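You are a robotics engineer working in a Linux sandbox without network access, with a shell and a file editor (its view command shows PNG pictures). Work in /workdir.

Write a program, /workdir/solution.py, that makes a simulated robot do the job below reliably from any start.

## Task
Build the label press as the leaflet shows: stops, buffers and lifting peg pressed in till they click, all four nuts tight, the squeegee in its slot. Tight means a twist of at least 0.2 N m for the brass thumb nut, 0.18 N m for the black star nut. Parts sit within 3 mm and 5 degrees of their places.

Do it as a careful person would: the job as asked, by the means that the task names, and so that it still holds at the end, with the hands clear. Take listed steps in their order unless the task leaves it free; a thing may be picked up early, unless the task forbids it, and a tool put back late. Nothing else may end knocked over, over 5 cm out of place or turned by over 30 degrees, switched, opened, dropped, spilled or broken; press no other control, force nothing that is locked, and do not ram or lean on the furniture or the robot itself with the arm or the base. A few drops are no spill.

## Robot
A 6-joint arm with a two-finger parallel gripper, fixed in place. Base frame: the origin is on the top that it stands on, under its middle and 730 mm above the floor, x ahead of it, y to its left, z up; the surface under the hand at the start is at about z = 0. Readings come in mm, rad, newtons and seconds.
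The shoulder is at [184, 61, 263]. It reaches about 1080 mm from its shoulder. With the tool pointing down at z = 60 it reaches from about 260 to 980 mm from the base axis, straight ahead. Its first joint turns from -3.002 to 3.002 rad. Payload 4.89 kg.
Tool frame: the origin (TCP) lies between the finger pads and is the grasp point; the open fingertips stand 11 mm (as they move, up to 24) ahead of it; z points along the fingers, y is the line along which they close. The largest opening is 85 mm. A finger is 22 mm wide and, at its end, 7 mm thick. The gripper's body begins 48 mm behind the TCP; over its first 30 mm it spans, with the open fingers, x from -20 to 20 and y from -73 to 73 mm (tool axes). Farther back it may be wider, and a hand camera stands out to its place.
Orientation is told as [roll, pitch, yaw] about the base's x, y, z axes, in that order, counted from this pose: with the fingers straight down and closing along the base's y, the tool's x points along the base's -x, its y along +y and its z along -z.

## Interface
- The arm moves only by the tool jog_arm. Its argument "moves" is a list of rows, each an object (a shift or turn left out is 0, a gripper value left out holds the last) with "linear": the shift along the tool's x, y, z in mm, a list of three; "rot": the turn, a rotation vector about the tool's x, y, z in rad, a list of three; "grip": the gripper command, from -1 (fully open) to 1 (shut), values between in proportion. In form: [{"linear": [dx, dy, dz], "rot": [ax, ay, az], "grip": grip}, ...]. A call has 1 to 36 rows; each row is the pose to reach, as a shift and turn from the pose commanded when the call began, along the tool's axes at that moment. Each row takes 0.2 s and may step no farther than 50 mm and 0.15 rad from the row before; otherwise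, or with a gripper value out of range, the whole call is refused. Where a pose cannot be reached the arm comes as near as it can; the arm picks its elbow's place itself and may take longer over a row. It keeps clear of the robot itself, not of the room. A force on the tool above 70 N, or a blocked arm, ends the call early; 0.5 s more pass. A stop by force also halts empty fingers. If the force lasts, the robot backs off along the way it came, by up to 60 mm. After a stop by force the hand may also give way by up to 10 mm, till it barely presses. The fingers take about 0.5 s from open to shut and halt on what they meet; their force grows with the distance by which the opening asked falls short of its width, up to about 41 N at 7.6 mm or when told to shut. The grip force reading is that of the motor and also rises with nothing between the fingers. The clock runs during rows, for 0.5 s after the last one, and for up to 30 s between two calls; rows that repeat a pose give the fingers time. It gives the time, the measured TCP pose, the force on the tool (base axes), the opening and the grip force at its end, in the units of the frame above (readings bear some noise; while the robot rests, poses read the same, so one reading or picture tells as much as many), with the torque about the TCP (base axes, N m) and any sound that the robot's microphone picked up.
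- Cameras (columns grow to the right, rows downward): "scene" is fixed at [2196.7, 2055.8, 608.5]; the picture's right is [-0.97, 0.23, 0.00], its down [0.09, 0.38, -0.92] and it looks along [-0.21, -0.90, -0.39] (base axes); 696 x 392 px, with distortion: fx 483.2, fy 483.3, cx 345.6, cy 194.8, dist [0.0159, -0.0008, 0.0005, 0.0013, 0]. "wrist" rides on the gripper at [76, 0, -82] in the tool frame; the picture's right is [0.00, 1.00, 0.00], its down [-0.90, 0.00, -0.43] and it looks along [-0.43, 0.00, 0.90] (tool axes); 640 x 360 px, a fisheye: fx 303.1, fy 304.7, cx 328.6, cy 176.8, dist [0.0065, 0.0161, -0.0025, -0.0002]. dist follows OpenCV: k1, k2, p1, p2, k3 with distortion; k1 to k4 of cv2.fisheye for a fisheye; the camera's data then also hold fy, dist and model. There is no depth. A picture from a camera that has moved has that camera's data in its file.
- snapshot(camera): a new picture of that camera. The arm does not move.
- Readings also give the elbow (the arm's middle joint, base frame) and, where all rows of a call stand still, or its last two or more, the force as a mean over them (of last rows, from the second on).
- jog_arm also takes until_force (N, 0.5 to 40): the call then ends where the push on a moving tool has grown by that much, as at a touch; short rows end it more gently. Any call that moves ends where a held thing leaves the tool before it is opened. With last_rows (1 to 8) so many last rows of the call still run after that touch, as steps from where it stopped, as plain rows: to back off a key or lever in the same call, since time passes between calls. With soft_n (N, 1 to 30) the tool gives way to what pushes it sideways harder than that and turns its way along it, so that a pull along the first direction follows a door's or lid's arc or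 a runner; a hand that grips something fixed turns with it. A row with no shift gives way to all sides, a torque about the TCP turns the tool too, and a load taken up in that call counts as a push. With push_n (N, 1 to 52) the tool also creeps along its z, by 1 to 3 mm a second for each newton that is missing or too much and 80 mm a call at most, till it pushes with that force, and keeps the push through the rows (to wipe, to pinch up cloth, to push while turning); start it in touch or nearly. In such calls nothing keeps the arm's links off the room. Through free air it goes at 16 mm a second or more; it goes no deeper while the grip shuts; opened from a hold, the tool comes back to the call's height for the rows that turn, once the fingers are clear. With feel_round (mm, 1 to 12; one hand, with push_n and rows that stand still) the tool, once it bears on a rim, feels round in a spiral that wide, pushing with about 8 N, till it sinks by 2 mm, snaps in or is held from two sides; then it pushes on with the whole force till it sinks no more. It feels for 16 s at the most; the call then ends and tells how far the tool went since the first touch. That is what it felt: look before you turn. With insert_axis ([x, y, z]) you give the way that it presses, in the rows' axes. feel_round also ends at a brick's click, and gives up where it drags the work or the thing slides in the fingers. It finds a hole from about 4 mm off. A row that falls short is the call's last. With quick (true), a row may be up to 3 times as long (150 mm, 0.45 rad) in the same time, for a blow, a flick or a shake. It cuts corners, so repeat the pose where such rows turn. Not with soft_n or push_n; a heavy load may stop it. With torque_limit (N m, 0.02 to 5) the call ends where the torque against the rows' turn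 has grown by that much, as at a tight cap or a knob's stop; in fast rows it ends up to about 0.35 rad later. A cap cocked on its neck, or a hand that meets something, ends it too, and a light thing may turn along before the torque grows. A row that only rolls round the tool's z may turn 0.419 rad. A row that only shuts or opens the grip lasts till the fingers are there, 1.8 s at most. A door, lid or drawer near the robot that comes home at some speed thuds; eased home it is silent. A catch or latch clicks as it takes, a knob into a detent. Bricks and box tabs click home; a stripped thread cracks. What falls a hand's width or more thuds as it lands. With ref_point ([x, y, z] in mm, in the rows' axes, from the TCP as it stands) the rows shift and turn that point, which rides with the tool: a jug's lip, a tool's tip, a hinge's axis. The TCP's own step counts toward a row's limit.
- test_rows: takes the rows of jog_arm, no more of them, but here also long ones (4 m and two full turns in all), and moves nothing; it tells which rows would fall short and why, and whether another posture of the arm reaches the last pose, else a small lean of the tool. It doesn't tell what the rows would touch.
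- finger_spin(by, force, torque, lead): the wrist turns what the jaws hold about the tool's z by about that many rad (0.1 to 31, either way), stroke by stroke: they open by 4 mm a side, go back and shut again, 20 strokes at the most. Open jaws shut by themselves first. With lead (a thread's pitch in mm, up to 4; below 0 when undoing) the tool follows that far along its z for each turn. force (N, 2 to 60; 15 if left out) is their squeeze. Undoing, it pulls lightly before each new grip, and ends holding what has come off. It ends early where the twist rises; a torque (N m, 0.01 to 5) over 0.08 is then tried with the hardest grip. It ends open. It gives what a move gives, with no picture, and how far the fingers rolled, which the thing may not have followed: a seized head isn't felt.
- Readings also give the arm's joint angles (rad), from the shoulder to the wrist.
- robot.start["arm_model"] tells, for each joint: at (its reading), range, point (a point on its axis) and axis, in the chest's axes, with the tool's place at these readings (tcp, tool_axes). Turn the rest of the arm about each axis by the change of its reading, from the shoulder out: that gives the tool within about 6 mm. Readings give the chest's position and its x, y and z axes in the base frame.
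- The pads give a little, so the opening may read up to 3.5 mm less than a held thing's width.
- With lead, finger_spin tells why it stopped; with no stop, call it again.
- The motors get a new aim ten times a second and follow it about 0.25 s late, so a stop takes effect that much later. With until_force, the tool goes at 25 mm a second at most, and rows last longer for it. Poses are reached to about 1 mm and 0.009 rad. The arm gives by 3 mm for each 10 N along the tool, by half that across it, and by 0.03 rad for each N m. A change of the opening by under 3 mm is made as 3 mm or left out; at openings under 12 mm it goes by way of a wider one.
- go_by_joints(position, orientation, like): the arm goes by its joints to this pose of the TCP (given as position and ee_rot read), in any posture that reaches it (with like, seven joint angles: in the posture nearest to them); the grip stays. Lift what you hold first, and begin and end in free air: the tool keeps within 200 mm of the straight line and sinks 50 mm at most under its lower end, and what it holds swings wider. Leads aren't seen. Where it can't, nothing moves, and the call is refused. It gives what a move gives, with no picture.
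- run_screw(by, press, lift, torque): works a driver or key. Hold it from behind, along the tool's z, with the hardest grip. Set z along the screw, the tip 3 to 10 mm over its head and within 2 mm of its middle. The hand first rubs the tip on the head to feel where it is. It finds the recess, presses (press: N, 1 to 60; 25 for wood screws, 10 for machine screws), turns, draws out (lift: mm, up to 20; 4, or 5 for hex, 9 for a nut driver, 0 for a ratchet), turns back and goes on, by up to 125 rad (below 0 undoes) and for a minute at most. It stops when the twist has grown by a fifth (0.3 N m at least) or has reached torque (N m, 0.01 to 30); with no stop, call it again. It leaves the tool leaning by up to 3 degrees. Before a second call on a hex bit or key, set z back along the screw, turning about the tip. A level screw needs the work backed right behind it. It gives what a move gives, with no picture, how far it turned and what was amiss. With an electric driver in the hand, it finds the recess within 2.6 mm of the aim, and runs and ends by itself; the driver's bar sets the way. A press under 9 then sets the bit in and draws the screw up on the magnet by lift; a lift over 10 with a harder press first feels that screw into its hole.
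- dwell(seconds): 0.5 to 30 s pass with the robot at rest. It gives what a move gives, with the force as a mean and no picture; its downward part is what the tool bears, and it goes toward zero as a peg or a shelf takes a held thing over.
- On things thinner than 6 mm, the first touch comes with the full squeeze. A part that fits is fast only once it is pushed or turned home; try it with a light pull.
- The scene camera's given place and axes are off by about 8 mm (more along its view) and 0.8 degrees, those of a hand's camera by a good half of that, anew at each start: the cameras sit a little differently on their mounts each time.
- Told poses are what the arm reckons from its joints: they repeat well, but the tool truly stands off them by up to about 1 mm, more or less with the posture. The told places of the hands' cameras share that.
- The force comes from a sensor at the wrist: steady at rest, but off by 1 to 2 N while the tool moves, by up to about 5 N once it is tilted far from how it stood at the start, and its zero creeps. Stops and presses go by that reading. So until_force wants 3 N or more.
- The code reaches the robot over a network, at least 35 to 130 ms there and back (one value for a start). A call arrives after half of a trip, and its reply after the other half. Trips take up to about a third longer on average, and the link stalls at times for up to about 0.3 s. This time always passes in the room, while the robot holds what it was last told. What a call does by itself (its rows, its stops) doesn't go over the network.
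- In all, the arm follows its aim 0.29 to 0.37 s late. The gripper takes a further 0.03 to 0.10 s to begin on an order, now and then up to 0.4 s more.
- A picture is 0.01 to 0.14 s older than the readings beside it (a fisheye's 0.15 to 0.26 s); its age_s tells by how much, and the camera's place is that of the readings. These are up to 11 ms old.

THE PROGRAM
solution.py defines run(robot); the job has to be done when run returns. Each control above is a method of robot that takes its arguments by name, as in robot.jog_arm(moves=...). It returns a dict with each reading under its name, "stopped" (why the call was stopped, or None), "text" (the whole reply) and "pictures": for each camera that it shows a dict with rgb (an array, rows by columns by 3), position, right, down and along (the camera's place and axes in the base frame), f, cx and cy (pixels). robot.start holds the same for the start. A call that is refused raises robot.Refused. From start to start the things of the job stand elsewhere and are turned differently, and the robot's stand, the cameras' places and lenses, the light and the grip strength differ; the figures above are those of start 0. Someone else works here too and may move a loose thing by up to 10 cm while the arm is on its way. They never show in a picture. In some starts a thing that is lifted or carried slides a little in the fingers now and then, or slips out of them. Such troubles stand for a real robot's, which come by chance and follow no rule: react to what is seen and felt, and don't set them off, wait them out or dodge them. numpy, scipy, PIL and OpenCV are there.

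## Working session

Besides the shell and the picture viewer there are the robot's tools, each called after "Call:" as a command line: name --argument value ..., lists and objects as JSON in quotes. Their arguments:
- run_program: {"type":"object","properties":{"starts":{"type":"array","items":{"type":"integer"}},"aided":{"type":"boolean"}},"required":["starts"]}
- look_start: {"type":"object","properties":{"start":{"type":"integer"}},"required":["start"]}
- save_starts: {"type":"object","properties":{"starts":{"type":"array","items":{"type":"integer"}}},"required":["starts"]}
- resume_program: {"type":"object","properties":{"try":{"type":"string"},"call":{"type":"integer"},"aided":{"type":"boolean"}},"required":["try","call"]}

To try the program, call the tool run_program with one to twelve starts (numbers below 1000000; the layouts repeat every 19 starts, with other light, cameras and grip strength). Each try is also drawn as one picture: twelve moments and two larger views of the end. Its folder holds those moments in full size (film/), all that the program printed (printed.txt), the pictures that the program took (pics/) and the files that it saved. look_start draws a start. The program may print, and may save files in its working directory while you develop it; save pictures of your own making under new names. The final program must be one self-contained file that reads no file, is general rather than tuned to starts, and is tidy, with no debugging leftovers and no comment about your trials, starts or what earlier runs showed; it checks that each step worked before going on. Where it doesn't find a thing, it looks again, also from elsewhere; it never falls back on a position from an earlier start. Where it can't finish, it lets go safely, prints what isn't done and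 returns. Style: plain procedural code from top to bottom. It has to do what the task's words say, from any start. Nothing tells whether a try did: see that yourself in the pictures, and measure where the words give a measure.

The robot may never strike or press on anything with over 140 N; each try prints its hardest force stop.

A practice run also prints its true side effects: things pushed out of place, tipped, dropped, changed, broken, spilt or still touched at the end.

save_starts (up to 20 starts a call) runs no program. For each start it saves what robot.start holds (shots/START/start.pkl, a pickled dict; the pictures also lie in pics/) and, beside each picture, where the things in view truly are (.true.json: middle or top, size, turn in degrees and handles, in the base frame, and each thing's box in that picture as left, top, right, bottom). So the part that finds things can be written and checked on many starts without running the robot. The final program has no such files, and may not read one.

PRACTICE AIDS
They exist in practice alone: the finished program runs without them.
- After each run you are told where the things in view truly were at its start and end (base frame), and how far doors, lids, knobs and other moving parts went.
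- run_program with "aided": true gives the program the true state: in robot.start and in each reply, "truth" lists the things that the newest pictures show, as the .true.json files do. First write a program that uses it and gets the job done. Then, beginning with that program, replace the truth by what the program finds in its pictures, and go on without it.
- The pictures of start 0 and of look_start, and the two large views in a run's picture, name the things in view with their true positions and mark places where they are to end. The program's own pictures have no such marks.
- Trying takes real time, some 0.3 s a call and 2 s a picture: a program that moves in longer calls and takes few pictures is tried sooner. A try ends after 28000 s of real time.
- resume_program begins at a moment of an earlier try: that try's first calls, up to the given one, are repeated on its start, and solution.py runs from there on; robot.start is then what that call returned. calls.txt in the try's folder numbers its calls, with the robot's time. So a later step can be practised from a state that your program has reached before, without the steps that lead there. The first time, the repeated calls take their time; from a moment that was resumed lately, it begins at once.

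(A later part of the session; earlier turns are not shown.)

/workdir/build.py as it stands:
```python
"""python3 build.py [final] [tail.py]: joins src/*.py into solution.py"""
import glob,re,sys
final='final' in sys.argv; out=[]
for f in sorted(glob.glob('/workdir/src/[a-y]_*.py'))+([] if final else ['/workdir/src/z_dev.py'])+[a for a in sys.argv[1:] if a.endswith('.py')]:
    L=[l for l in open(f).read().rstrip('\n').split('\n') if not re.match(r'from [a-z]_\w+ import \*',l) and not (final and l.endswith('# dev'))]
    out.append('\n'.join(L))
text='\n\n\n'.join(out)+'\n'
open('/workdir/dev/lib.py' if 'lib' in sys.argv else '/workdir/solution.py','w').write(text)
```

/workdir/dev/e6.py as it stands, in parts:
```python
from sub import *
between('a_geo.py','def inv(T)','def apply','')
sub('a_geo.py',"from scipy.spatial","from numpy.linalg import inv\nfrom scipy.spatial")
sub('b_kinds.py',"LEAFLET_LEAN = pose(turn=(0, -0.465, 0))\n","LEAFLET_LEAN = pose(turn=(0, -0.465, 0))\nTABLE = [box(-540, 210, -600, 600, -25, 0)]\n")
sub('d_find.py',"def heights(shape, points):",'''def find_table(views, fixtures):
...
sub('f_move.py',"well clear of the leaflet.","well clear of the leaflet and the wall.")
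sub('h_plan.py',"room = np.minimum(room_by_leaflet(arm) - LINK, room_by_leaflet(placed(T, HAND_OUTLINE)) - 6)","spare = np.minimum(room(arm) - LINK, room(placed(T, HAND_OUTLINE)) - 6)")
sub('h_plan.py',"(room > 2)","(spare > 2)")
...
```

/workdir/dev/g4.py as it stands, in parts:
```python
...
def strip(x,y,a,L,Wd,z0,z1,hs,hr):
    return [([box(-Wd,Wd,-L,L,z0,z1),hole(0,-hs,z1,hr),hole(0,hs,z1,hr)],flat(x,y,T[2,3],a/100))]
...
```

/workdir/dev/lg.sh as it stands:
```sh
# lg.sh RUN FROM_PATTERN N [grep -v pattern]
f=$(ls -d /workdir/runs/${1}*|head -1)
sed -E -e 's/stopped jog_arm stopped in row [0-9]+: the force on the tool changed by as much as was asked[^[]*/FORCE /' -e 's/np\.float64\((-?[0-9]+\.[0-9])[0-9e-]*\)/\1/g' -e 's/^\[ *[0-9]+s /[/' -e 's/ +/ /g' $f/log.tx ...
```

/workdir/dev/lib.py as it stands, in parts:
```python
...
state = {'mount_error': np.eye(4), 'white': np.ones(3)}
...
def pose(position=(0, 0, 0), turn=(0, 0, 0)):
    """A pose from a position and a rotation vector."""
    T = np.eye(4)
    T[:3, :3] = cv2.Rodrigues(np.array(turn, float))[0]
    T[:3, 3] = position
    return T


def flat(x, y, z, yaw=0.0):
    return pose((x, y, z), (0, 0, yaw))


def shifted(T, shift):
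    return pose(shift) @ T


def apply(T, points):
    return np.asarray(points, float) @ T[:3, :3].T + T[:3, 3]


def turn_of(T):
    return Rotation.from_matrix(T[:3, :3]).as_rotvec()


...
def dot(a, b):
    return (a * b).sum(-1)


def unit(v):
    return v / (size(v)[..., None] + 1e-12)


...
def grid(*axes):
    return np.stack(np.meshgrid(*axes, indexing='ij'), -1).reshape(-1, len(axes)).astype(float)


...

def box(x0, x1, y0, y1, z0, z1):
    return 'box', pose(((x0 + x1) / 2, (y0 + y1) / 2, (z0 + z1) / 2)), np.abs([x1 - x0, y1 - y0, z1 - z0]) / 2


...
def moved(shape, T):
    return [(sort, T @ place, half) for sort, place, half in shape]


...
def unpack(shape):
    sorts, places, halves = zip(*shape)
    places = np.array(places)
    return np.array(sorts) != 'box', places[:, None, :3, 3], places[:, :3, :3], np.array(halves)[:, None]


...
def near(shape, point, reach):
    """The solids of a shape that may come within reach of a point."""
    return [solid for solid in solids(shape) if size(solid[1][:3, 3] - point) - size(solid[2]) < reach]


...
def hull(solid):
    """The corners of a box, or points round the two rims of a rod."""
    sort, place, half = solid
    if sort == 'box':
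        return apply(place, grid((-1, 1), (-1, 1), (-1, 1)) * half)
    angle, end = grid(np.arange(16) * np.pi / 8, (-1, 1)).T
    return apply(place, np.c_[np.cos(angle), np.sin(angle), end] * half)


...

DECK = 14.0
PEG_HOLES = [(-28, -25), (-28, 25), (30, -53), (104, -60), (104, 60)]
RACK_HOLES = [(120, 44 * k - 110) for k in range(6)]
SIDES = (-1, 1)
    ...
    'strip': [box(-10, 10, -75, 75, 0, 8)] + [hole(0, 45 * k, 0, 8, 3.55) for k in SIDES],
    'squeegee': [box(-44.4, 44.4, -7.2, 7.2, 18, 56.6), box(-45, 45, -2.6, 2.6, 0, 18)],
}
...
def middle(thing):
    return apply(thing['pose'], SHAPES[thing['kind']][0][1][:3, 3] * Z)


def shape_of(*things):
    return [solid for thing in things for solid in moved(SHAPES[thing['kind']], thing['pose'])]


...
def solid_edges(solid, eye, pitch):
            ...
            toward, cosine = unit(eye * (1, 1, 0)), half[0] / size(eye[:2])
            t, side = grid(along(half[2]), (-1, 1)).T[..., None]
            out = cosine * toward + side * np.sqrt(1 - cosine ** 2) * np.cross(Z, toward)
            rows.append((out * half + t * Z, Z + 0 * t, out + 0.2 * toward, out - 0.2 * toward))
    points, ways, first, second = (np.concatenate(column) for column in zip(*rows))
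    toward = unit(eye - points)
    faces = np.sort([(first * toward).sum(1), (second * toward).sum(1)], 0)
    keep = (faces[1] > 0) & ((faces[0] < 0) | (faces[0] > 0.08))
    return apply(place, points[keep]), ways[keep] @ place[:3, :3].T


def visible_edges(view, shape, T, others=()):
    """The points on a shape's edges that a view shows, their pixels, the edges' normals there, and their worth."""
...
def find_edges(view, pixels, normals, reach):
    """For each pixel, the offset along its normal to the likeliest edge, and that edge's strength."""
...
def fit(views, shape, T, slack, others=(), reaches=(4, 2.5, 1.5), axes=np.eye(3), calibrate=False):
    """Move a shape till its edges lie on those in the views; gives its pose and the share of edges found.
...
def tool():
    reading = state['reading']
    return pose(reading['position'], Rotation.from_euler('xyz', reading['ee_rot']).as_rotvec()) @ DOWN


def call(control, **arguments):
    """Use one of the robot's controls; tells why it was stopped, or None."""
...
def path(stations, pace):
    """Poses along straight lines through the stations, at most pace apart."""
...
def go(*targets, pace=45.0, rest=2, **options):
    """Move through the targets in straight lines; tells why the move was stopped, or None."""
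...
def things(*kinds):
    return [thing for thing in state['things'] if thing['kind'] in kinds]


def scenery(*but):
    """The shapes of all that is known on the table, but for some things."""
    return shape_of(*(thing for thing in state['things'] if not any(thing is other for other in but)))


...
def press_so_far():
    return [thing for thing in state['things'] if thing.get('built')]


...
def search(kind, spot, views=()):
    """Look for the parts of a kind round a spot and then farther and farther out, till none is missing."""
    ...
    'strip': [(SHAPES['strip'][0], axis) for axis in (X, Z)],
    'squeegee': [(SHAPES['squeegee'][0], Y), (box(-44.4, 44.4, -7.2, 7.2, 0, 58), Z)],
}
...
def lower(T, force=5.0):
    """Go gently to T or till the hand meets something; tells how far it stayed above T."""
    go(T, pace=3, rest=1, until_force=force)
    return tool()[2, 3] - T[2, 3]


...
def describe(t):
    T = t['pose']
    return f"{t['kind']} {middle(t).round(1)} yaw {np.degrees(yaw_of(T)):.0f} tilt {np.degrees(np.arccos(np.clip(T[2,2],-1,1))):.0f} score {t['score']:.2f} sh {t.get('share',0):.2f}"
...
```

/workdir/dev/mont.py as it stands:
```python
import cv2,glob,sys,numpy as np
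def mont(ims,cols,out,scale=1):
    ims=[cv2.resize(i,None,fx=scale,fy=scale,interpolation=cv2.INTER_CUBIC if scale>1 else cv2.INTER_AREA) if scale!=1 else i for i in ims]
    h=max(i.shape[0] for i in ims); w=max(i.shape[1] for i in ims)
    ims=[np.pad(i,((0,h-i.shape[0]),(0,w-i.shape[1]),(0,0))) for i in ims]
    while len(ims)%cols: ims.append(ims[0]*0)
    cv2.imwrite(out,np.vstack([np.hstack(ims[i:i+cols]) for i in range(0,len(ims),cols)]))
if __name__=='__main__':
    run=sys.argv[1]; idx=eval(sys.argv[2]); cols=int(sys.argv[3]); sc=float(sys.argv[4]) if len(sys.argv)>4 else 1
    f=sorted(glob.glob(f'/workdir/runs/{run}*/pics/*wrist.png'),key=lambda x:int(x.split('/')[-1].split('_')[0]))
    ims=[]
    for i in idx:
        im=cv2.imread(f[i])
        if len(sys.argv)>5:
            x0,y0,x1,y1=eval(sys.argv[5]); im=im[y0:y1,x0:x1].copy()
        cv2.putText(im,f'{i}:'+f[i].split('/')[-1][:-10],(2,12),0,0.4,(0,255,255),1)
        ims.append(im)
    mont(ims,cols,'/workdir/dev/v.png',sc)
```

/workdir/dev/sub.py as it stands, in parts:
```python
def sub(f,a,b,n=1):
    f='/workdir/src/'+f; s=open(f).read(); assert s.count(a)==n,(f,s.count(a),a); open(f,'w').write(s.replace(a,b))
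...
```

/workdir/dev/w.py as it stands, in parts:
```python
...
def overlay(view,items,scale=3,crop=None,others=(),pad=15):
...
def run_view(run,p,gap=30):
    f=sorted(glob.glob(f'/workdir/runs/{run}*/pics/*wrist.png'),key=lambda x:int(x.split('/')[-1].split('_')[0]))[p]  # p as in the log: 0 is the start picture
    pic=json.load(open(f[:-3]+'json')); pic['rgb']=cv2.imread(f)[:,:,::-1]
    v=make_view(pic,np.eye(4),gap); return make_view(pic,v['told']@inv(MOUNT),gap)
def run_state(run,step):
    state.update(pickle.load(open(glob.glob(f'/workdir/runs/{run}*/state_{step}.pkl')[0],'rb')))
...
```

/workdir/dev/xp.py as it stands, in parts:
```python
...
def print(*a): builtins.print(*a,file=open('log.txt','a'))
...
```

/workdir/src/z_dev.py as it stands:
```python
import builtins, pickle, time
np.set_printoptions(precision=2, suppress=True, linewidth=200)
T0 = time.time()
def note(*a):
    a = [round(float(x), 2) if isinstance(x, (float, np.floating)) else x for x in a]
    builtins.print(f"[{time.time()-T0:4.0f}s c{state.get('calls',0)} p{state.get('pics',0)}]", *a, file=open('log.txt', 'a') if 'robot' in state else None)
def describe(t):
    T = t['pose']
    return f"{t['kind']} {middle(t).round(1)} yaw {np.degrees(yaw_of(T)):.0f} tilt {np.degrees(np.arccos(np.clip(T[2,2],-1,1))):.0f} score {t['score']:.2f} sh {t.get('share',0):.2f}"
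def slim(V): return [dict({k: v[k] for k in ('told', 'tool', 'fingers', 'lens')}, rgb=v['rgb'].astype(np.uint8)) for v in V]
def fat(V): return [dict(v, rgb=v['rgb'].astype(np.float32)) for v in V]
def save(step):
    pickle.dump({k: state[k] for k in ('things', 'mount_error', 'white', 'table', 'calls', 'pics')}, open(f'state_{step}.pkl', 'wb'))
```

Call:
resume_program --try "027_start49" --call 811

```text
start 49: the program ran to its end; ended at 1899 s after 39 calls; force stops 1, the hardest at 70 N; side effects: lp squeegee is still touched; picture: runs/028_start49/film.png
truly, at the start (base frame, mm): press base middle [442.0, -339.0, 26.0], turned 90.0 degrees; blue shim middle [417.0, -129.0, 20.0], turned 90.0 degrees; white bearing block middle [338.0, -83.0, 16.0], turned -139.0 degrees; keeper plate middle [417.0, -9.0, 21.0], turned 90.0 degrees; blue shim middle [417.0, -69.0, 20.0], turned 90.0 degrees; white bearing block middle [333.0, 61.0, 16.0], turned 0.0 degrees; keeper plate middle [417.0, 51.0, 21.0], turned 90.0 degrees; hinge bar middle [525.0, -646.0, 31.0], turned 86.0 degrees; label screen middle [359.0, -731.0, 18.0], turned -88.0 degrees; orange clamp strip middle [623.0, -624.0, 16.0], turned -80.0 degrees; small squeegee middle [335.0, -557.0, 38.0], turned 102.0 degrees; red lay stop middle [562.0, -61.0, 22.0], turned 90.0 degrees; black buffer middle [562.0, -17.0, 23.0], turned 90.0 degrees; black buffer middle [562.0, 27.0, 23.0], turned 90.0 degrees; brass thumb nut middle [504.0, -114.0, 17.0], turned 125.0 degrees; brass thumb nut middle [500.0, -69.0, 17.0], turned 90.0 degrees
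truly, at the end (base frame, mm): press base middle [442.0, -338.0, 26.0], turned 89.0 degrees; blue shim middle [345.0, -438.0, 17.0], turned 89.0 degrees; white bearing block middle [345.0, -438.0, 26.0], turned -91.0 degrees; keeper plate middle [348.0, -235.0, 38.0], turned 89.0 degrees; blue shim middle [347.0, -236.0, 17.0], turned 89.0 degrees; white bearing block middle [347.0, -236.0, 26.0], turned -91.0 degrees; keeper plate middle [346.0, -437.0, 38.0], turned 89.0 degrees; hinge bar middle [364.0, -335.0, 41.0], turned 89.0 degrees; label screen middle [461.0, -336.0, 36.0], turned 89.0 degrees; orange clamp strip middle [377.0, -335.0, 49.0], turned -91.0 degrees; small squeegee middle [508.0, -232.0, 46.0], turned 89.0 degrees; brass thumb nut middle [326.0, -236.0, 50.0], turned 59.0 degrees; black star nut middle [377.0, -380.0, 61.0], turned 52.0 degrees; black star nut middle [378.0, -290.0, 61.0], turned -43.0 degrees; yellow lifting peg middle [545.0, -337.0, 52.0], turned 13.0 degrees; fittings board middle [442.0, -39.0, 11.0], turned 90.0 degrees
[ 510.  -232.    79.6] 16.1
[1. 0. 0.] 0.5 [-0.1  0.  -0.1] [-0.6, 0.4, 0.4] [-0.06, -0.07, 0.03]
[1. 0. 0.] 1 [0.2 0.  0.1] [-3.7, 0.1, 1.5] [-0.04, 0.03, 0.04]
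[1. 0. 0.] 1.5 [0.5 0.  0.1] [-5.3, -0.4, 2.2] [-0.03, 0.18, 0.04]
[1. 0. 0.] 2 [ 0.7 -0.3  0. ] [-11.9, 0.6, 3.3] [0.0, 0.35, 0.07]
[1. 0. 0.] 2.5 [1.  0.3 0.1] [-17.2, -0.3, 4.4] [0.01, 0.63, 0.07]
[1. 0. 0.] 3 [2.5 0.1 0.8] [-18.2, 0.0, 5.5] [0.05, 0.64, 0.08]
[-1. -0. -0.] 0.5 [ 1.5  0.2 -0.3] [-6.7, 2.1, 2.2] [0.1, 0.15, 0.18]
[-1. -0. -0.] 1 [ 1.5 -0.2 -0.3] [-1.2, 2.6, 0.6] [0.12, -0.1, 0.12]
[-1. -0. -0.] 1.5 [-0.9  0.2 -0.5] [2.0, 1.9, 0.0] [0.16, -0.2, 0.22]
[-1. -0. -0.] 2 [-1.7 -0.1 -0.3] [3.3, 2.4, -1.5] [0.21, -0.29, 0.1]
[-1. -0. -0.] 2.5 [-1.9  0.3 -0.1] [5.5, 1.6, -2.3] [0.08, -0.64, 0.06]
[-1. -0. -0.] 3 [-2.  -0.4  0.1] [8.6, 2.9, -3.1] [0.14, -0.6, 0.23]
[0. 1. 0.] 0.5 [-1.3  0.1  0.1] [-1.0, 0.4, 0.1] [0.02, -0.16, 0.04]
[0. 1. 0.] 1 [-0.2  0.5  0.1] [-1.2, -3.1, -0.1] [-0.06, -0.1, 0.14]
[0. 1. 0.] 1.5 [-0.1  0.4  0.1] [-3.7, -4.4, 0.0] [-0.23, 0.02, 0.23]
[0. 1. 0.] 2 [0.2 1.2 0.3] [-2.5, -7.5, 0.6] [-0.37, -0.05, 0.38]
[0. 1. 0.] 2.5 [0.3 1.3 0.3] [-3.4, -10.0, 1.4] [-0.49, 0.02, 0.4]
[0. 1. 0.] 3 [0.1 2.1 0.6] [-0.1, -14.4, 0.4] [-0.68, -0.15, 0.59]
[-0. -1. -0.] 0.5 [0.1 0.6 0. ] [-1.4, -7.7, 1.7] [-0.43, -0.09, 0.38]
[-0. -1. -0.] 1 [-0.2  0.6 -0.1] [0.2, -3.7, 2.3] [-0.12, -0.16, 0.23]
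[-0. -1. -0.] 1.5 [-0.3 -0.1 -1.3] [-1.2, 2.8, 1.3] [0.15, -0.2, 0.14]
[-0. -1. -0.] 2 [-0.2 -0.6 -0.9] [-0.8, 6.9, 0.5] [0.32, -0.09, 0.31]
[-0. -1. -0.] 2.5 [ 0.1 -0.8 -0.5] [0.2, 9.1, -1.2] [0.46, -0.13, 0.39]
[-0. -1. -0.] 3 [ 0.  -2.  -0.5] [-0.6, 14.8, -0.7] [0.71, -0.08, 0.49]
-0.01 [ 3.98  0.99 -5.  ] [0.4, 7.5, -1.9] [0.37, -0.05, 0.26]
-0.02 [  6.92  -5.04 -11.98] [0.4, 4.3, -2.2] [0.18, -0.16, 0.0]
-0.03 [  1.9   -0.02 -24.  ] [-0.6, 5.5, -0.6] [0.24, -0.15, -0.23]
-0.04 [  3.9    0.94 -29.  ] [-0.4, 3.8, 1.9] [0.17, -0.12, -0.39]
0.01 [ 5.   -3.    0.01] [2.1, -0.4, 2.2] [-0.07, -0.17, 0.29]
0.02 [ 0.06 -3.   11.  ] [1.7, 0.1, 0.7] [-0.14, -0.2, 0.72]
0.03 [ 0.09  4.   45.  ] [1.9, 0.1, 0.3] [-0.03, -0.16, 1.25]
0.04 [ 0.09  4.   45.  ] [-1.3, -0.8, 0.5] [0.03, -0.14, 1.16]
```

```bash
cd /workdir; cat > dev/t_probe.py <<'E'

def run(robot):
    state.update(robot=robot, reading=robot.start, things=[])
    T0 = tool() @ flat(0, 0, 0, -0.014); T0 = shifted(T0, (-0.7, 0, 0)); print(T0[:3, 3])
    go(shifted(T0, 20 * Z), pace=5)
    for off in ((0, 0), (2.5, 0), (0, 2.5), (-2, -2), (3.5, 1), (-1, 3.5)):
        go(shifted(T0, (*off, 17)), pace=5)
        left = lower(shifted(T0, (*off, 0)))
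        t = state['reading']['time']
        if left > 5:
            call('jog_arm', moves=[{}] * 2, push_n=8, feel_round=5, insert_axis=(-tool()[2, :3]).tolist())
        r = state['reading']
        print(off, round(left, 1), tool()[:3, 3] - T0[:3, 3], round(r['time'] - t, 1), r['contact_force'], r['moment'], r['stopped'], '|', [l for l in r['text'].split('\n') if 'fe' in l][:2])
        go(shifted(tool(), (T0[2, 3] + 20 - tool()[2, 3]) * Z), pace=5)
E
python3 build.py dev/t_probe.py
```

```text
(no output)
```

Call:
resume_program --try "027_start49" --call 811

```text
start 49: the program ran to its end; ended at 1936 s after 24 calls; force stops 0; side effects: lp squeegee is still touched; picture: runs/029_start49/film.png
truly, at the start (base frame, mm): press base middle [442.0, -339.0, 26.0], turned 90.0 degrees; blue shim middle [417.0, -129.0, 20.0], turned 90.0 degrees; white bearing block middle [338.0, -83.0, 16.0], turned -139.0 degrees; keeper plate middle [417.0, -9.0, 21.0], turned 90.0 degrees; blue shim middle [417.0, -69.0, 20.0], turned 90.0 degrees; white bearing block middle [333.0, 61.0, 16.0], turned 0.0 degrees; keeper plate middle [417.0, 51.0, 21.0], turned 90.0 degrees; hinge bar middle [525.0, -646.0, 31.0], turned 86.0 degrees; label screen middle [359.0, -731.0, 18.0], turned -88.0 degrees; orange clamp strip middle [623.0, -624.0, 16.0], turned -80.0 degrees; small squeegee middle [335.0, -557.0, 38.0], turned 102.0 degrees; red lay stop middle [562.0, -61.0, 22.0], turned 90.0 degrees; black buffer middle [562.0, -17.0, 23.0], turned 90.0 degrees; black buffer middle [562.0, 27.0, 23.0], turned 90.0 degrees; brass thumb nut middle [504.0, -114.0, 17.0], turned 125.0 degrees; brass thumb nut middle [500.0, -69.0, 17.0], turned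 90.0 degrees
truly, at the end (base frame, mm): press base middle [441.0, -338.0, 26.0], turned 89.0 degrees; blue shim middle [345.0, -438.0, 17.0], turned 89.0 degrees; white bearing block middle [345.0, -438.0, 26.0], turned -91.0 degrees; keeper plate middle [348.0, -235.0, 38.0], turned 89.0 degrees; blue shim middle [347.0, -236.0, 17.0], turned 89.0 degrees; white bearing block middle [347.0, -236.0, 26.0], turned -91.0 degrees; keeper plate middle [346.0, -437.0, 38.0], turned 89.0 degrees; hinge bar middle [364.0, -335.0, 41.0], turned 89.0 degrees; label screen middle [461.0, -336.0, 36.0], turned 89.0 degrees; orange clamp strip middle [377.0, -335.0, 49.0], turned -91.0 degrees; small squeegee middle [504.0, -221.0, 62.0], turned 90.0 degrees; brass thumb nut middle [325.0, -236.0, 50.0], turned 59.0 degrees; black star nut middle [377.0, -380.0, 61.0], turned 53.0 degrees; black star nut middle [378.0, -290.0, 61.0], turned -43.0 degrees; yellow lifting peg middle [545.0, -337.0, 52.0], turned 13.0 degrees; fittings board middle [442.0, -39.0, 11.0], turned 90.0 degrees
[ 509.3 -232.    79.6]
(0, 0) 0.2 [0.6 0.  0.2] 0.0 [-0.7, -0.2, 1.0] [0.01, -0.09, 0.05] None | []
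(2.5, 0) 13.8 [ 0.5  1.8 -0.6] 11.2 [-0.5, -0.3, 0.5] [0.05, -0.07, 0.04] stopped in row 2: it sank and bears again, or is held from two sides; the commanded pose is now the measured one | []
(0, 2.5) 13.4 [-1.6  0.2 -0.4] 8.7 [-0.8, 0.3, 1.4] [0.02, -0.05, 0.01] stopped in row 2: it sank and bears again, or is held from two sides; the commanded pose is now the measured one | []
(-2, -2) 13.9 [ 0.9 -0.7 -0.5] 11.3 [-1.4, 0.4, 1.7] [-0.04, -0.19, 0.03] stopped in row 2: it sank and bears again, or is held from two sides; the commanded pose is now the measured one | []
(3.5, 1) 14.1 [-2.9  0.5  7. ] 17.3 [2.6, -2.6, 5.6] [-0.18, -0.28, -0.08] None | []
(-1, 3.5) 15.0 [-3.5  8.3 11.2] 17.3 [-4.2, -3.5, 9.5] [-0.15, -0.08, -0.04] None | []
```

```bash
cd /workdir; cat > dev/stats.py <<'E'
import glob,re,sys,collections
S=collections.defaultdict(list); M=collections.Counter()
for f in sorted(sum([glob.glob(f'/workdir/runs/{p}*/log.txt') for p in sys.argv[1:]],[])):
    kind=None; last=None
    for l in open(f):
        m=re.search(r"STEP \d+ \('([a-z ]+)'",l)
        if m: kind=m.group(1)
        m=re.search(r'fit_in (\d+)',l)
        if m:
            n=int(m.group(1))
            if n==0: S[kind].append(0)
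            else: S[kind][-1]=n
        if 'MISHAP' in l: M[l.split('MISHAP')[1].strip()]+=1
for k,v in S.items(): print(k,len(v),'first',v.count(0),[x for x in v if x])
for k,v in M.most_common(): print(v,k)
E
python3 dev/stats.py 025 026 027
```

```text
stop 16 first 16 []
buffer 10 first 8 [4, 4]
shim 9 first 9 []
block 8 first 7 [1]
hinge bar 4 first 4 []
keeper 8 first 8 []
thumb nut 8 first 8 []
screen 4 first 4 []
strip 4 first 4 []
star nut 8 first 7 [6]
lifting peg 6 first 1 [1, 3, 1, 6, 3]
squeegee 10 first 0 [17, 1, 17, 14, 17, 17, 1, 6, 16, 17]
5 there is no free way
4 the squeegee does not go in
4 the lifting peg did not click
2 the hand was stopped as it rose
1 the squeegee is not where it was
1 the fingers did not get the strip
1 the block is not where it was
1 the lifting peg is not where it was put
1 the strip is not where it was put
1 the squeegee is not where it was put
```

```bash
cd /workdir; for r in 027_start49 027_start55 027_start43; do echo == $r; grep -n "70 N\|above 70\|force on the tool rose\|blocked" runs/$r/log.txt | cut -c1-260; grep "stopped" runs/$r/log.txt | grep -v "changed by as much\|finger_spin" | cut -c1-250 | head; done; bash dev/lg.sh 027_start49 "STEP 18" 70 "FORCE" | cut -c1-150
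```

```text
== 027_start49
67:[ 307s c147 p41]    stopped jog_arm stopped in row 3: the force on the tool passed its limit at 70 N (the readings are from after the stop); the commanded pose is now the measured one [473.2, -400.5, 49.3] [-0.2, -0.6, 2.5]
[ 307s c147 p41]    stopped jog_arm stopped in row 3: the force on the tool passed its limit at 70 N (the readings are from after the stop); the commanded pose is now the measured one [473.2, -400.5, 49.3] [-0.2, -0.6, 2.5]
== 027_start55
112:[ 453s c233 p48]    stopped jog_arm stopped in row 14: the force on the tool passed its limit at 70 N (the readings are from after the stop); the commanded pose is now the measured one [299.5, -288.3, 39.9] [-0.6, 0.4, 0.9]
[ 453s c233 p48]    stopped jog_arm stopped in row 14: the force on the tool passed its limit at 70 N (the readings are from after the stop); the commanded pose is now the measured one [299.5, -288.3, 39.9] [-0.6, 0.4, 0.9]
== 027_start43
[c449 p92] STEP 18 ('lifting peg', 'screen', (84, 0, 18))
[c449 p92] plan lifting peg [562.2 71.2 39.1] yaw 0 tilt 0 score 0.72 sh 0.75 ('goal', 0.4, 22.0, -0.0)
[c453 p93] measure lifting peg [-0.06 -0.44 -0.01] [ 0.9 -1.55 -0. ] 0.66 0.68 0.92
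[c455 p93] pick short 0.39 [-0.5, 0.7, 0.9]
[c456 p93] gap 21.1 22.0 [-0.4, 0.4, 3.2]
[c460 p94] refit base [ 0.54 1.21 -1.61] [-0.65 0.56 -5.61] 0.56
[c460 p94] measure screen [0.08 0.49 0.02] [-0.17 0.03 5.83] 0.69 0.73 0.89
[c460 p94] measure lifting peg [-0.27 -0.18 0. ] [ 0.09 0.39 -0. ] 0.35 0.38 0.83
[c462 p94] fit_in 0 (0, 0) left 9.44 depth -0.0 [-0.4, 0.0, 2.1] [0.01, -0.15, 0.03]
[c464 p95] refit base [0.35 0.19 0.22] [-0.08 0.64 -1.45] 0.63
[c464 p95] measure screen [0.01 0.17 0.01] [-0.22 -0.03 1.32] 0.7 0.74 0.89
[c464 p95] measure lifting peg [-0.49 0.64 -0.01] [-1.35 -0.9 -0. ] 0.39 0.42 0.84
[c466 p95] fit_in 1 (0, 0) left 8.87 depth -0.0 [-0.3, 0.6, 3.0] [-0.03, -0.05, 0.03]
[c469 p95] fit_in 2 [1. 0.] left 7.87 depth -0.0 [-1.1, -0.2, -0.4] [-0.03, -0.08, 0.02]
[c472 p95] fit_in 3 [0.5 0.87] left 6.87 depth -0.0 [-0.4, 0.1, 0.4] [-0.08, -0.04, 0.02]
[c475 p96] refit base [-0.39 0.58 -0.46] [ 0.75 -0.16 -3.57] 0.49
[c475 p96] measure lifting peg [0.67 0.47 2.8 ] [-10.06 13.09 -0.01] 0.26 0.33 0.6
[c486 p96] pressed False [-6.4, 5.6, 52.0] 97.7
[c487 p96] MISHAP the lifting peg did not click
[c492 p98] refit base [-0.28 -2.04 1.35] [-0.96 -1.82 10.56] 0.62
[c496 p100] measure lifting peg [ 0.76 -0.67 1.27] [ 9.1 30.14 -0.51] 0.62 0.66 0.89
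[c507 p100] pressed False [-8.2, 6.0, 54.5] 97.5
[c508 p100] MISHAP the lifting peg did not click
[c513 p102] refit base [ 0.09 -0.28 0.29] [ 0.98 -0.13 -0.48] 0.64
[c517 p104] measure lifting peg [-0.17 0.47 -0.04] [14.03 4.81 -0.69] 0.71 0.75 0.91
[c528 p104] pressed False [-7.2, 6.7, 54.3] 97.5
[c529 p104] MISHAP the lifting peg did not click
[c534 p106] refit base [ 0.11 0.16 -0.15] [-0. 0.98 0.46] 0.65
[c538 p108] measure lifting peg [ 0.11 -0.49 0.18] [ 5.44 3.45 -0.24] 0.73 0.77 0.9
[c549 p108] pressed False [-7.6, 5.9, 53.8] 97.5
[c550 p108] MISHAP the lifting peg did not click
[c555 p110] refit base [-0.22 0.11 -0.2 ] [-0.44 -0.32 -0.12] 0.63
[c559 p112] measure lifting peg [-0.08 0.22 0.69] [13.18 18.49 -0.33] 0.65 0.67 0.93
[c559 p112] plan lifting peg [ 547.9 -339. 66.3] yaw 138 tilt 4 score 0.72 sh 0.75 ('goal', 0.4, 22.0, -0.0)
[c562 p113] measure lifting peg [-0.06 -0.17 -0. ] [ 3.17 -0.38 -3.84] 0.56 0.59 0.89
[c564 p113] pick short -0.17 [-0.3, 0.2, 0.7]
[c565 p113] gap 21.6 22.0 [-0.6, -0.2, 1.0]
[c569 p114] refit base [-0.02 0.32 0.56] [ 0.22 0.05 -3.16] 0.61
[c569 p114] measure screen [-0.05 0.04 -0.01] [ 0.29 -0.28 -4.34] 0.34 0.51 0.45
[c569 p114] measure lifting peg [-0.29 0.17 -0.01] [-1.36 -0.16 -0. ] 0.39 0.42 0.85
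[c571 p114] fit_in 0 (0, 0) left 8.23 depth -0.0 [-0.8, -0.6, 2.0] [0.08, -0.15, 0.02]
[c573 p115] refit base [ 0.11 0.09 -0.11] [ 0.36 -0.06 0.71] 0.62
[c573 p115] measure screen [ 0.01 1.08 -0.02] [ 0.47 -0.09 -1.13] 0.5 0.53 0.86
[c573 p115] measure lifting peg [ 0.4 -0.25 0. ] [ 0.54 0.21 -0. ] 0.42 0.46 0.84
[c575 p115] fit_in 1 (0, 0) left 6.25 depth -0.0 [-0.1, 0.6, 2.1] [-0.02, -0.11, 0.02]
[c578 p116] refit base [-0.04 -0.37 -0.32] [ 0.31 -0.74 1.37] 0.65
[c578 p116] measure lifting peg [ 0.01 -0.16 1.29] [ 4.2 -0.01 0.01] 0.0 0.1 0
[c578 p116] MISHAP the lifting peg is not where it was put
[c583 p118] refit base [ 0.01 1.19 -0.08] [-1.49 0.97 5.34] 0.62
[c587 p120] measure lifting peg [-0.28 -1.1 -0.02] [21.23 -4.55 0.12] 0.07 0.33 0.04
[c587 p120] search lifting peg [ 544.89 -338.83] 56.0 []
[c595 p124] search lifting peg [ 544.89 -338.83] 161.0 ['lifting peg [ 423.9 -380.8 40.1] yaw 144 tilt 80 score 0.65 sh 0.78']
[c595 p124] plan lifting peg [ 423.9 -380.8 40.1] yaw 144 tilt 80 score 0.65 sh 0.78 ('goal', 8.1, 22.0, -0.0)
[c598 p125] measure lifting peg [-0.37 0.48 -0.01] [1.02 1.4 0.61] 0.53 0.6 0.76
[c600 p125] pick short -0.19 [0.5, 1.0, 0.3]
[c601 p125] gap 20.8 22.0 [0.6, 0.9, 0.7]
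[c605 p126] refit base [ 0.09 -0.68 0.41] [ 0.71 0.16 -1.9 ] 0.6
[c605 p126] measure screen [-0.1 1.34 -0.01] [-0.14 -0.2 -4.39] 0.83 0.89 0.87
[c605 p126] measure lifting peg [-0.02 -0.44 -0.55] [3.07 0.09 0.74] 0.45 0.51 0.76
[c607 p126] fit_in 0 (0, 0) left 8.82 depth -0.0 [-3.1, 1.4, 2.5] [-0.33, -0.28, -0.14]
[c609 p127] refit base [ 0.25 0.01 -0.15] [ 0.18 -0.23 -0.9 ] 0.7
[c609 p127] measure screen [0.04 0.03 0. ] [ 0.07 -0.04 0.24] 0.84 0.89 0.89
[c609 p127] measure lifting peg [-0.05 -0.14 -0.15] [ 0.32 -0.58 0.27] 0.46 0.54 0.75
[c611 p127] fit_in 1 (0, 0) left 7.59 depth -0.0 [-4.1, 1.3, 2.7] [-0.26, -0.2, -0.12]
[c614 p127] fit_in 2 [1. 0.] left 8.69 depth -0.0 [-3.5, 0.9, 1.6] [-0.31, -0.32, -0.22]
[c617 p127] fit_in 3 [0.5 0.87] left 8.89 depth -0.0 [-3.9, 1.2, 1.3] [-0.28, -0.3, -0.24]
[c620 p127] fit_in 4 [-0.5 0.87] left 7.79 depth -0.0 [-3.3, 1.0, 2.5] [-0.26, -0.21, -0.16]
[c623 p127] fit_in 5 [-1. 0.] left 8.79 depth -0.0 [-2.4, 0.8, 1.1] [-0.2, -0.25, -0.21]
[c626 p127] fit_in 6 [-0.5 -0.87] left 6.19 depth -0.0 [-3.2, 1.6, 0.8] [-0.29, -0.27, -0.19]
[c629 p128] refit base [ 0.13 -0.12 -0.07] [-0.65 0.15 0.95] 0.72
```

```bash
cd /workdir; sed -n '104,124p' runs/027_start55/log.txt | cut -c1-220; echo; sed -n '58,70p' runs/027_start49/log.txt | cut -c1-200; grep -n -B6 -A14 "no free way" runs/027_start55/log.txt | cut -c1-200 | head -60
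```

```text
[ 433s c219 p46]    measure shim [ 0.07  0.38 -1.79] [ 0.64 -9.81 -4.39] 0.89 0.9 0.97
[ 433s c219 p46] STEP 6 ('shim', 'base', (-95, 101, 14.0))
[ 433s c219 p46]   plan shim [ 360.5 -122.5   19.5] yaw 2 tilt 0 score 0.88 sh 0.91 ('goal', np.float64(4.312697847018748), np.float64(26.0), np.float64(1.7042583227157593))
[ 437s c224 p47]    measure shim [-0.1   0.2  -0.06] [1.66 5.24 5.01] 0.88 0.89 0.99
[ 440s c226 p47]    pick short -0.3 [-0.8, 1.0, 0.3]
[ 442s c227 p47]    gap 26.1 26.0 [-0.3, 0.6, 0.5]
[ 447s c231 p48]    refit base [ 0.86 -0.98 -0.4 ] [-0.14 -0.73 -6.98] 0.86
[ 447s c231 p48]    measure shim [ 0.35 -0.84 -0.06] [-0.22 -2.   -1.96] 0.75 0.8 0.88
[ 453s c233 p48]    stopped jog_arm stopped in row 14: the force on the tool passed its limit at 70 N (the readings are from after the stop); the commanded pose is now the measured one [299.5, -288.3, 39.9] [-0.6, 0.4, 0
[ 453s c233 p48]    fit_in 0 (0, 0) left 1.22 depth 1.7 [-0.6, 0.4, 0.9] [-0.07, -0.11, 0.02]
[ 455s c236 p49]    refit base [-0.05 -0.3  -0.22] [ 0.66 -0.46 -3.32] 0.8
[ 455s c236 p49]    measure shim [ 0.09 -0.48 -2.46] [ 2.63 -2.23 11.76] 0.81 0.82 0.97
[ 455s c236 p49] STEP 7 ('block', 'base', (-95, -101, 19))
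[ 456s c236 p49]   plan block [269.2 -41.3  16.4] yaw 93 tilt 0 score 0.79 sh 0.94 ('goal', np.float64(4.535748012464609), np.float64(66.0), np.float64(-0.0))
[ 461s c241 p50]    measure block [ 0.68 -0.09 -0.05] [  1.91 -20.6   -3.69] 0.88 0.98 0.8
[ 463s c243 p50]    pick short -0.03 [-0.7, 0.4, 0.3]
[ 465s c244 p50]    gap 66.0 66.0 [-0.6, 0.3, 1.2]
[ 474s c248 p51]    refit base [-0.29  1.18  0.4 ] [-2.07  0.24  9.05] 0.88
[ 474s c248 p51]    measure block [0.41 0.26 0.18] [8.4  1.14 0.94] 0.64 0.93 0.47
[ 480s c250 p51]    fit_in 0 (0, 0) left -0.23 depth -0.0 [0.3, 0.3, 0.7] [-0.14, 0.03, 0.05]
[ 483s c253 p52]    refit base [-0.28 -0.24  0.  ] [-0.24  0.07 -0.83] 0.85

[ 268s c124 p39]    gap 13.7 14.0 [-0.3, -0.8, 0.3]
[ 276s c128 p40]    refit base [0.07 0.08 0.3 ] [-0.55 -0.03  2.89] 0.9
[ 276s c128 p40]    measure stop [ 0.7   0.06 -0.01] [-1.08 -0.25 -0.  ] 0.61 0.64 0.91
[ 281s c130 p40]    stopped jog_arm stopped in row 5: the force on the tool changed by as much as was asked; the commanded pose now lies on the row's line, as far along as the tool got [472.4, -400.6,
[ 281s c130 p40]    fit_in 0 (0, 0) left 0.65 depth -0.0 [-0.7, -0.2, 1.4] [-0.07, -0.09, 0.03]
[ 284s c133 p41]    refit base [-0.11  0.12 -0.15] [ 0.16 -0.05 -0.53] 0.93
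[ 284s c133 p41]    measure stop [ 0.27 -0.05  0.51] [ 1.56  1.47 -0.  ] 0.93 0.97 0.92
[ 291s c138 p41]    stopped jog_arm stopped in row 4: the force on the tool changed by as much as was asked; the commanded pose now lies on the row's line, as far along as the tool got [472.8, -398.5,
[ 305s c146 p41]    pressed False [-5.8, 7.8, 56.6] 49.0
[ 307s c147 p41]    stopped jog_arm stopped in row 3: the force on the tool passed its limit at 70 N (the readings are from after the stop); the commanded pose is now the measured one [473.2, -400.5, 
[ 307s c147 p41] STEP 3 ('buffer', 'base', (104, -60, 14.0))
[ 309s c147 p41]   plan buffer [562.4  27.3  27.4] yaw 0 tilt 0 score 0.81 sh 0.92 ('goal', np.float64(0.38083795645677404), np.float64(18.0), np.float64(-0.0))
[ 319s c152 p42]    measure buffer [ 0.31 -0.44 -0.02] [-2.37 -2.37 -0.01] 0.64 0.75 0.72
215-[1344s c386 p75]    gap 7.9 8.0 [1.1, 0.9, 0.3]
216-[1361s c393 p76]    measure strip [ 1.1  -3.72 -0.01] [-0.06  2.6   2.11] 0.1 0.4 0.07
217-[1361s c393 p76]   MISHAP the strip is not where it was put
218-[1369s c399 p78]    refit base [0.13 0.09 0.02] [ 0.78 -0.93 -0.87] 0.86
219-[1374s c403 p80]    measure strip [ 0.38 -4.91  0.73] [-42.36  -3.23   0.93] 0.2 0.25 0.63
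220-[1375s c403 p80]   plan strip [ 324.3 -737.5   20.1] yaw -88 tilt 58 score 0.76 sh 0.97 (array([ 324. , -736. ,   17.3]), np.float64(10.400026086843644), np.float64(8.0), np.float64(1.303712248802
221:[1377s c404 p80]   MISHAP there is no free way
222-[1383s c409 p82]    refit base [ 0.06 -0.08 -0.14] [ 0.04 -0.05 -0.34] 0.87
223-[1387s c413 p84]    measure strip [ 0.58 -0.27  2.57] [-33.44   4.3   -0.21] 0.26 0.33 0.62
224-[1388s c413 p84]   plan strip [ 324.9 -737.7   22.6] yaw -88 tilt 60 score 0.76 sh 0.97 (array([ 324. , -736. ,   17.3]), np.float64(9.635601249548351), np.float64(8.0), np.float64(1.3037122488021
225:[1390s c414 p84]   MISHAP there is no free way
226-[1395s c419 p86]    refit base [-0.09  0.01  0.13] [-0.4   0.22  0.2 ] 0.86
227-[1399s c423 p88]    measure strip [0.14 0.05 0.35] [-43.26  -4.11  -0.66] 0.26 0.34 0.58
228-[1400s c423 p88]   plan strip [ 325.  -737.6   22.8] yaw -88 tilt 62 score 0.76 sh 0.97 (array([ 324. , -736. ,   17.3]), np.float64(9.405842670446788), np.float64(8.0), np.float64(1.3037122488021
229:[1402s c424 p88]   MISHAP there is no free way
230-[1406s c429 p90]    refit base [0.03 0.07 0.01] [0.07 0.05 0.26] 0.86
231-[1411s c433 p92]    measure strip [-0.15 -0.13  0.71] [-21.53   1.01   0.72] 0.24 0.33 0.53
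232-[1411s c433 p92]    search strip [ 325.   -737.58] 120.66 ['strip [ 321.2 -739.8   13. ] yaw 92 tilt 0 score 0.73 sh 0.83']
233-[1411s c433 p92]   plan strip [ 321.2 -739.8   13. ] yaw 92 tilt 0 score 0.73 sh 0.83 ('goal', np.float64(1.1666196924417418), np.float64(20.0), np.float64(-0.0))
234-[1415s c437 p93]    measure strip [-0.35  0.28  0.01] [-0.39  4.11 -0.73] 0.91 1.0 0.83
235-[1416s c439 p93]    pick short 0.53 [0.1, 0.2, 0.8]
236-[1418s c440 p93]    gap 20.1 20.0 [0.8, 1.0, 0.9]
237-[1423s c443 p94]    refit base [-0.1   0.47  0.4 ] [-2.05 -0.13  1.94] 0.84
238-[1423s c443 p94]    measure hinge bar [-0.05  0.38 -0.  ] [-0.02 -0.04  2.84] 0.53 0.9 0.34
239-[1423s c443 p94]    measure strip [ 0.42 -0.84  0.01] [0.33 0.12 1.39] 0.79 0.81 0.95
240-[1428s c445 p94]    fit_in 0 (0, 0) left 0.23 depth -0.0 [1.3, 0.8, 2.2] [0.02, 0.14, -0.01]
241-[1432s c448 p95]    refit base [ 0.24 -0.07 -0.38] [ 0.78 -0.15 -0.52] 0.82
242-[1432s c448 p95]    measure strip [-0.1  -0.38  0.64] [-3.98 -0.36  3.61] 0.77 0.78 0.98
243-[1432s c448 p95] STEP 16 ('star nut', 'hinge bar', (31, -45, 34))
```

```bash
cd /workdir/dev; grep -h -A12 "STEP 18" ../runs/027_start43/log.txt ../runs/027_start55/log.txt ../runs/025*/log.txt ../runs/026*/log.txt | grep "refit\|fit_in\|measure screen" | cut -c1-130; cat > t_sc.py <<'E'
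from w import *
run='027_start49'
run_state(run,18)
ims=[]
v=run_view(run,94,21)
for t in press_so_far():
    if t['kind'] in ('screen','hinge bar','strip','base'): print(describe(t), t['pose'][2,3], turn_of(t['pose'])*1000)
for kinds in (['base'],['screen'],['hinge bar'],['base','screen']):
    g=things(*kinds); T=things('base')[0]['pose']
    oth=shape_of(*[t for t in press_so_far() if t['kind'] not in kinds])
    F,share=fit([v],moved(shape_of(*g),inv(T)),T,(4,4,4,0.002,0.002,0.03),oth,(6,4,2.5,1.5))
    print(kinds,(inv(T)@F)[:3,3],turn_of(inv(T)@F)*1000,share)
    if kinds==['base']: Fb=F
g=things('base','screen')
ims.append(overlay(v,[(moved(shape_of(*g),inv(T)),Fb)],2))
mont(ims,1,'/workdir/dev/v.png')
E
python3 t_sc.py nobuild
```

```text
[2329s c507 p97]    refit base [ 0.27  0.44 -0.56] [0.04 0.18 0.5 ] 0.71
[2329s c507 p97]    measure screen [0.13 0.03 0.03] [-0.39 -0.09 10.22] 0.89 0.97 0.85
[2341s c509 p97]    fit_in 0 (0, 0) left 7.25 depth -0.0 [-0.6, -1.1, -1.6] [0.11, -0.1, 0.01]
[2345s c512 p98]    refit base [-0.37 -0.08  0.19] [-0.3  -0.19 -0.91] 0.82
[2205s c495 p103]    refit base [ 0.25  1.76 -0.25] [-0.13  1.02  5.44] 0.74
[2205s c495 p103]    measure screen [-0.17  0.26  0.02] [-0.41  0.2  -3.66] 0.86 0.95 0.81
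[2215s c497 p103]    fit_in 0 (0, 0) left 7.82 depth -0.0 [0.6, 0.5, 2.2] [-0.14, 0.08, -0.01]
[2220s c499 p104]    refit base [-0.03  0.09  0.01] [-0.51  0.09  0.32] 0.71
[2220s c499 p104]    measure screen [-0.05  0.08  0.01] [-0.34  0.3  -0.86] 0.84 0.96 0.77
[1925s c463 p98]    refit base [-0.7  -0.09  0.16] [ 0.22  0.47 -5.86] 0.56
[1925s c463 p98]    measure screen [ 0.02 -0.   -0.01] [ 0.16 -0.37  0.49] 0.64 0.93
[1933s c465 p98]    fit_in 0 (0, 0) left 6.25 depth -0.0 [-0.1, -1.4, -2.1] [0.11, -0.01, -0.03]
[1938s c467 p99]    refit base [ 0.06 -2.04  0.57] [ 0.96 -0.29 -5.42] 0.58
[1938s c467 p99]    measure screen [-0.05 -0.33  0.  ] [0.12 0.03 1.31] 0.09 0.27
base [ 441.5 -337.8    7.9] yaw -1 tilt 0 score 0.53 sh 0.00 -0.06721774195531072 [ -0.27   0.07 -10.04]
screen [ 460.7 -339.6   27.8] yaw -1 tilt 0 score 0.66 sh 0.97 27.317374473945716 [ -0.48   0.23 -11.14]
strip [ 376.4 -338.1   48.8] yaw -1 tilt 0 score 0.82 sh 0.95 44.82065976346171 [  0.88  -5.5  -10.31]
hinge bar [ 345.5 -338.4   28.5] yaw -1 tilt 0 score 0.52 sh 0.74 18.641593213031346 [ -4.95  -5.72 -12.7 ]
['base'] [-0.11 -0.16  0.21] [-0.23 -0.12 -0.31] 0.8338412987167947
['screen'] [ 0.08  2.72 -0.18] [-0.06  0.44  0.89] 0.9653766950885987
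['hinge bar'] [0. 0. 0.] [-0.  0. -0.] 0.0
['base', 'screen'] [ 0.99  0.88 -2.43] [-0.03 -0.68 -0.52] 0.6855454756905528
```

View /workdir/dev/v.png

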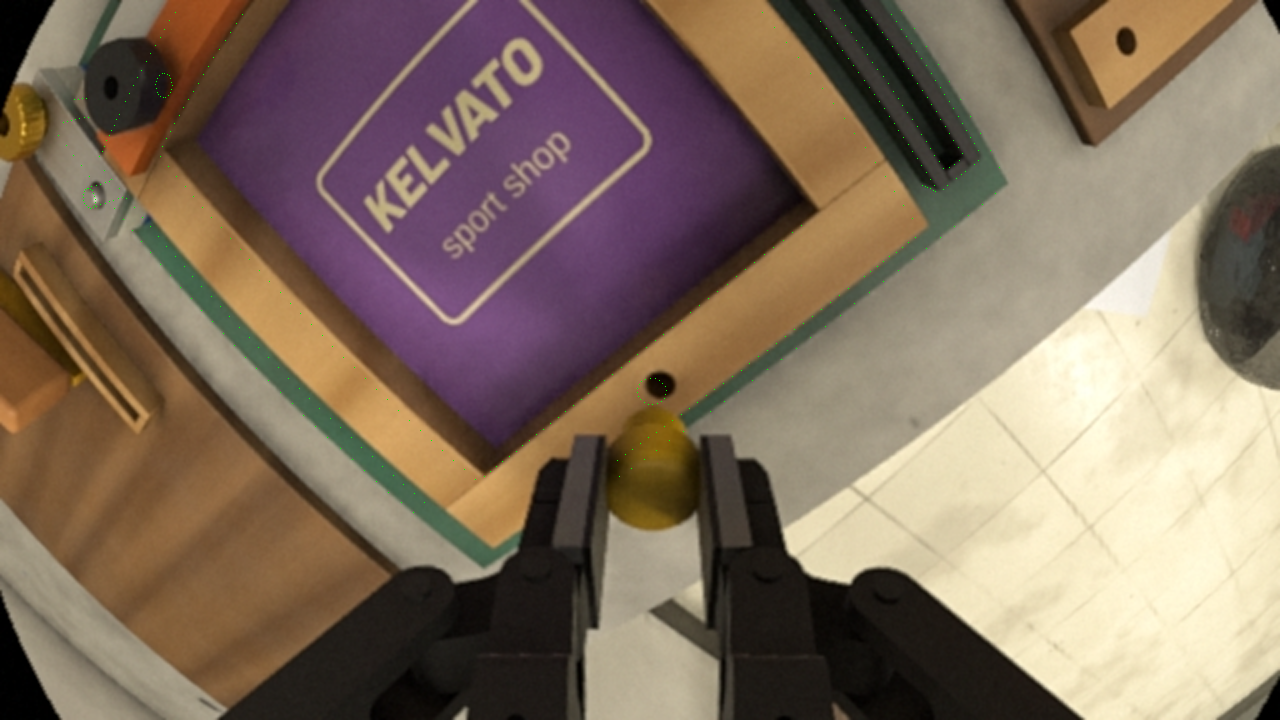

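```bash
cd /workdir; cat dev/sub.py; python3 - <<'E'
import sys; sys.path.insert(0,'dev')
from sub import *
sub('a_geo.py',"""def box(x0, x1, y0, y1, z0, z1):
    return 'box', pose(""","""def box(x0, x1, y0, y1, z0, z1, sort='box'):
    return sort, pose(""")
sub('a_geo.py',"""np.array(sorts) != 'box', places""","""np.isin(sorts, ('rod', 'hole')), places""")
sub('a_geo.py',"""    if sort == 'box':
        return apply(place, grid((-1, 1)""","""    if 'box' in sort:
        return apply(place, grid((-1, 1)""")
sub('c_eye.py',"""    if sort == 'box':
        for a, b""","""    if 'box' in sort:
        for a, b""")
sub('c_eye.py',"""    return apply(place, points[keep]), ways[keep]""","""    if sort == 'rounded box':  # Only its outline shows.
        keep &= faces[0] < 0
        out = unit(np.cross(ways, toward))
        points = points + ROUNDING * (out * np.sign(dot(out, first + second))[:, None] - first - second)
    return apply(place, points[keep]), ways[keep]""")
sub('b_kinds.py',"box(-44.4, 44.4, -7.2, 7.2, 18, 56.6), box(-45, 45, -2.6, 2.6, 0, 18)","box(-45, 45, -8, 8, 18, 58, 'rounded box'), box(-45, 45, -2.5, 2.5, 0, 18)")
sub('b_kinds.py',"DECK = 14.0\n","DECK = 14.0\nROUNDING = 3.5\n")
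sub('h_plan.py',"box(-44.4, 44.4, -7.2, 7.2, 0, 58)","box(-45, 45, -8, 8, 0, 58)")
E
cd dev; cat > t_sq3.py <<'E'
from w import *
import lib
from scipy.optimize import minimize
data=[]
for run,groups in (('027_start49',[(129,),(134,135,136),(141,142,143)]),('027_start43',[(99,),(104,105,110)]),('027_start55',[(106,)])):
    run_state(run,19); sq=things('squeegee')[0]; T=sq['pose'].copy(); T[2,3]=9; me=state['mount_error'].copy()
    for g in groups: data.append((me,[run_view(run,p,21.4) for p in g],T,near(scenery(sq),middle(sq),160)))
def ev(r,hx,hy,z0,z1,bx,by,show=False):
    lib.ROUNDING=r; shape=[box(-hx,hx,-hy,hy,z0,z1,'rounded box'),box(-bx,bx,-by,by,0,z0)]
    errs=[];ims=[]
    for me,V,T,oth in data:
        state['mount_error']=me
        F,share=fit(V,shape,T,(3,3,0.3,0.005,0.005,0.08),oth,(6,4,2.5,1.5))
        for v in V:
            p,px,n,w=visible_edges(v,shape,F,oth); m,s=find_edges(v,px,n,2)
            errs.append(np.minimum(np.abs(np.where(s>7,m,1)),1).mean())
        if show: print(share,(inv(T)@F)[:3,3],turn_of(inv(T)@F)*1000); ims.append(overlay(V[0],[(shape,F)],3,crop=True,others=oth,pad=8))
    if show: mont(ims,6,'/workdir/dev/v.png')
    return np.mean(errs)
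x=[3.5,45,8,18,58,45,2.5]
for it in range(2):
  for i,opts in enumerate([(2,3,3.5,4,5,6),(44.5,45,45.5),(7.6,8,8.3),(16,17,18,19,20),(57,57.5,58,58.5),(44,44.5,45,45.5),(2,2.25,2.5,2.75,3)]):
    sc=[ev(*(x[:i]+[o]+x[i+1:])) for o in opts]; x[i]=opts[int(np.argmin(sc))]; print(i,np.round(sc,3).tolist(),x[i])
ev(*x,show=True)
E
python3 t_sq3.py
```

```text
def sub(f,a,b,n=1):
    f='/workdir/src/'+f; s=open(f).read(); assert s.count(a)==n,(f,s.count(a),a); open(f,'w').write(s.replace(a,b))
def between(f,a,b,new):
    f='/workdir/src/'+f; s=open(f).read(); i=s.index(a); j=s.index(b,i) if b else len(s); open(f,'w').write(s[:i]+new+s[j:])
0 [0.538, 0.453, 0.424, 0.439, 0.546, 0.651] 3.5
1 [0.435, 0.424, 0.454] 45
2 [0.574, 0.424, 0.51] 8
3 [0.446, 0.419, 0.424, 0.445, 0.465] 17
4 [0.44, 0.418, 0.419, 0.45] 57.5
5 [0.418, 0.416, 0.418, 0.421] 44.5
6 [0.422, 0.419, 0.416, 0.415, 0.412] 3
0 [0.524, 0.437, 0.412, 0.434, 0.55, 0.647] 3.5
1 [0.421, 0.412, 0.443] 45
2 [0.571, 0.412, 0.492] 8
3 [0.428, 0.412, 0.422, 0.442, 0.46] 17
4 [0.432, 0.412, 0.414, 0.442] 57.5
5 [0.413, 0.412, 0.41, 0.414] 45
6 [0.426, 0.422, 0.418, 0.413, 0.41] 3
0.9177481964631403 [-0.19 -0.19  0.04] [-1.98  0.04 -0.88]
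0.8969216895696557 [-0.79  0.27  0.  ] [-2.34  0.16 10.13]
0.8389957741362246 [-0.91 -0.02  0.39] [ 0.65  0.37 13.18]
0.7772098846468065 [-1.3   0.38  0.03] [ 0.1  -0.27  1.18]
0.6611078439694482 [-0.5   0.9  -0.06] [ 0.79 -0.13  1.38]
0.8497551334858244 [-0.19 -0.    0.01] [ 0.42 -0.38  1.04]
```

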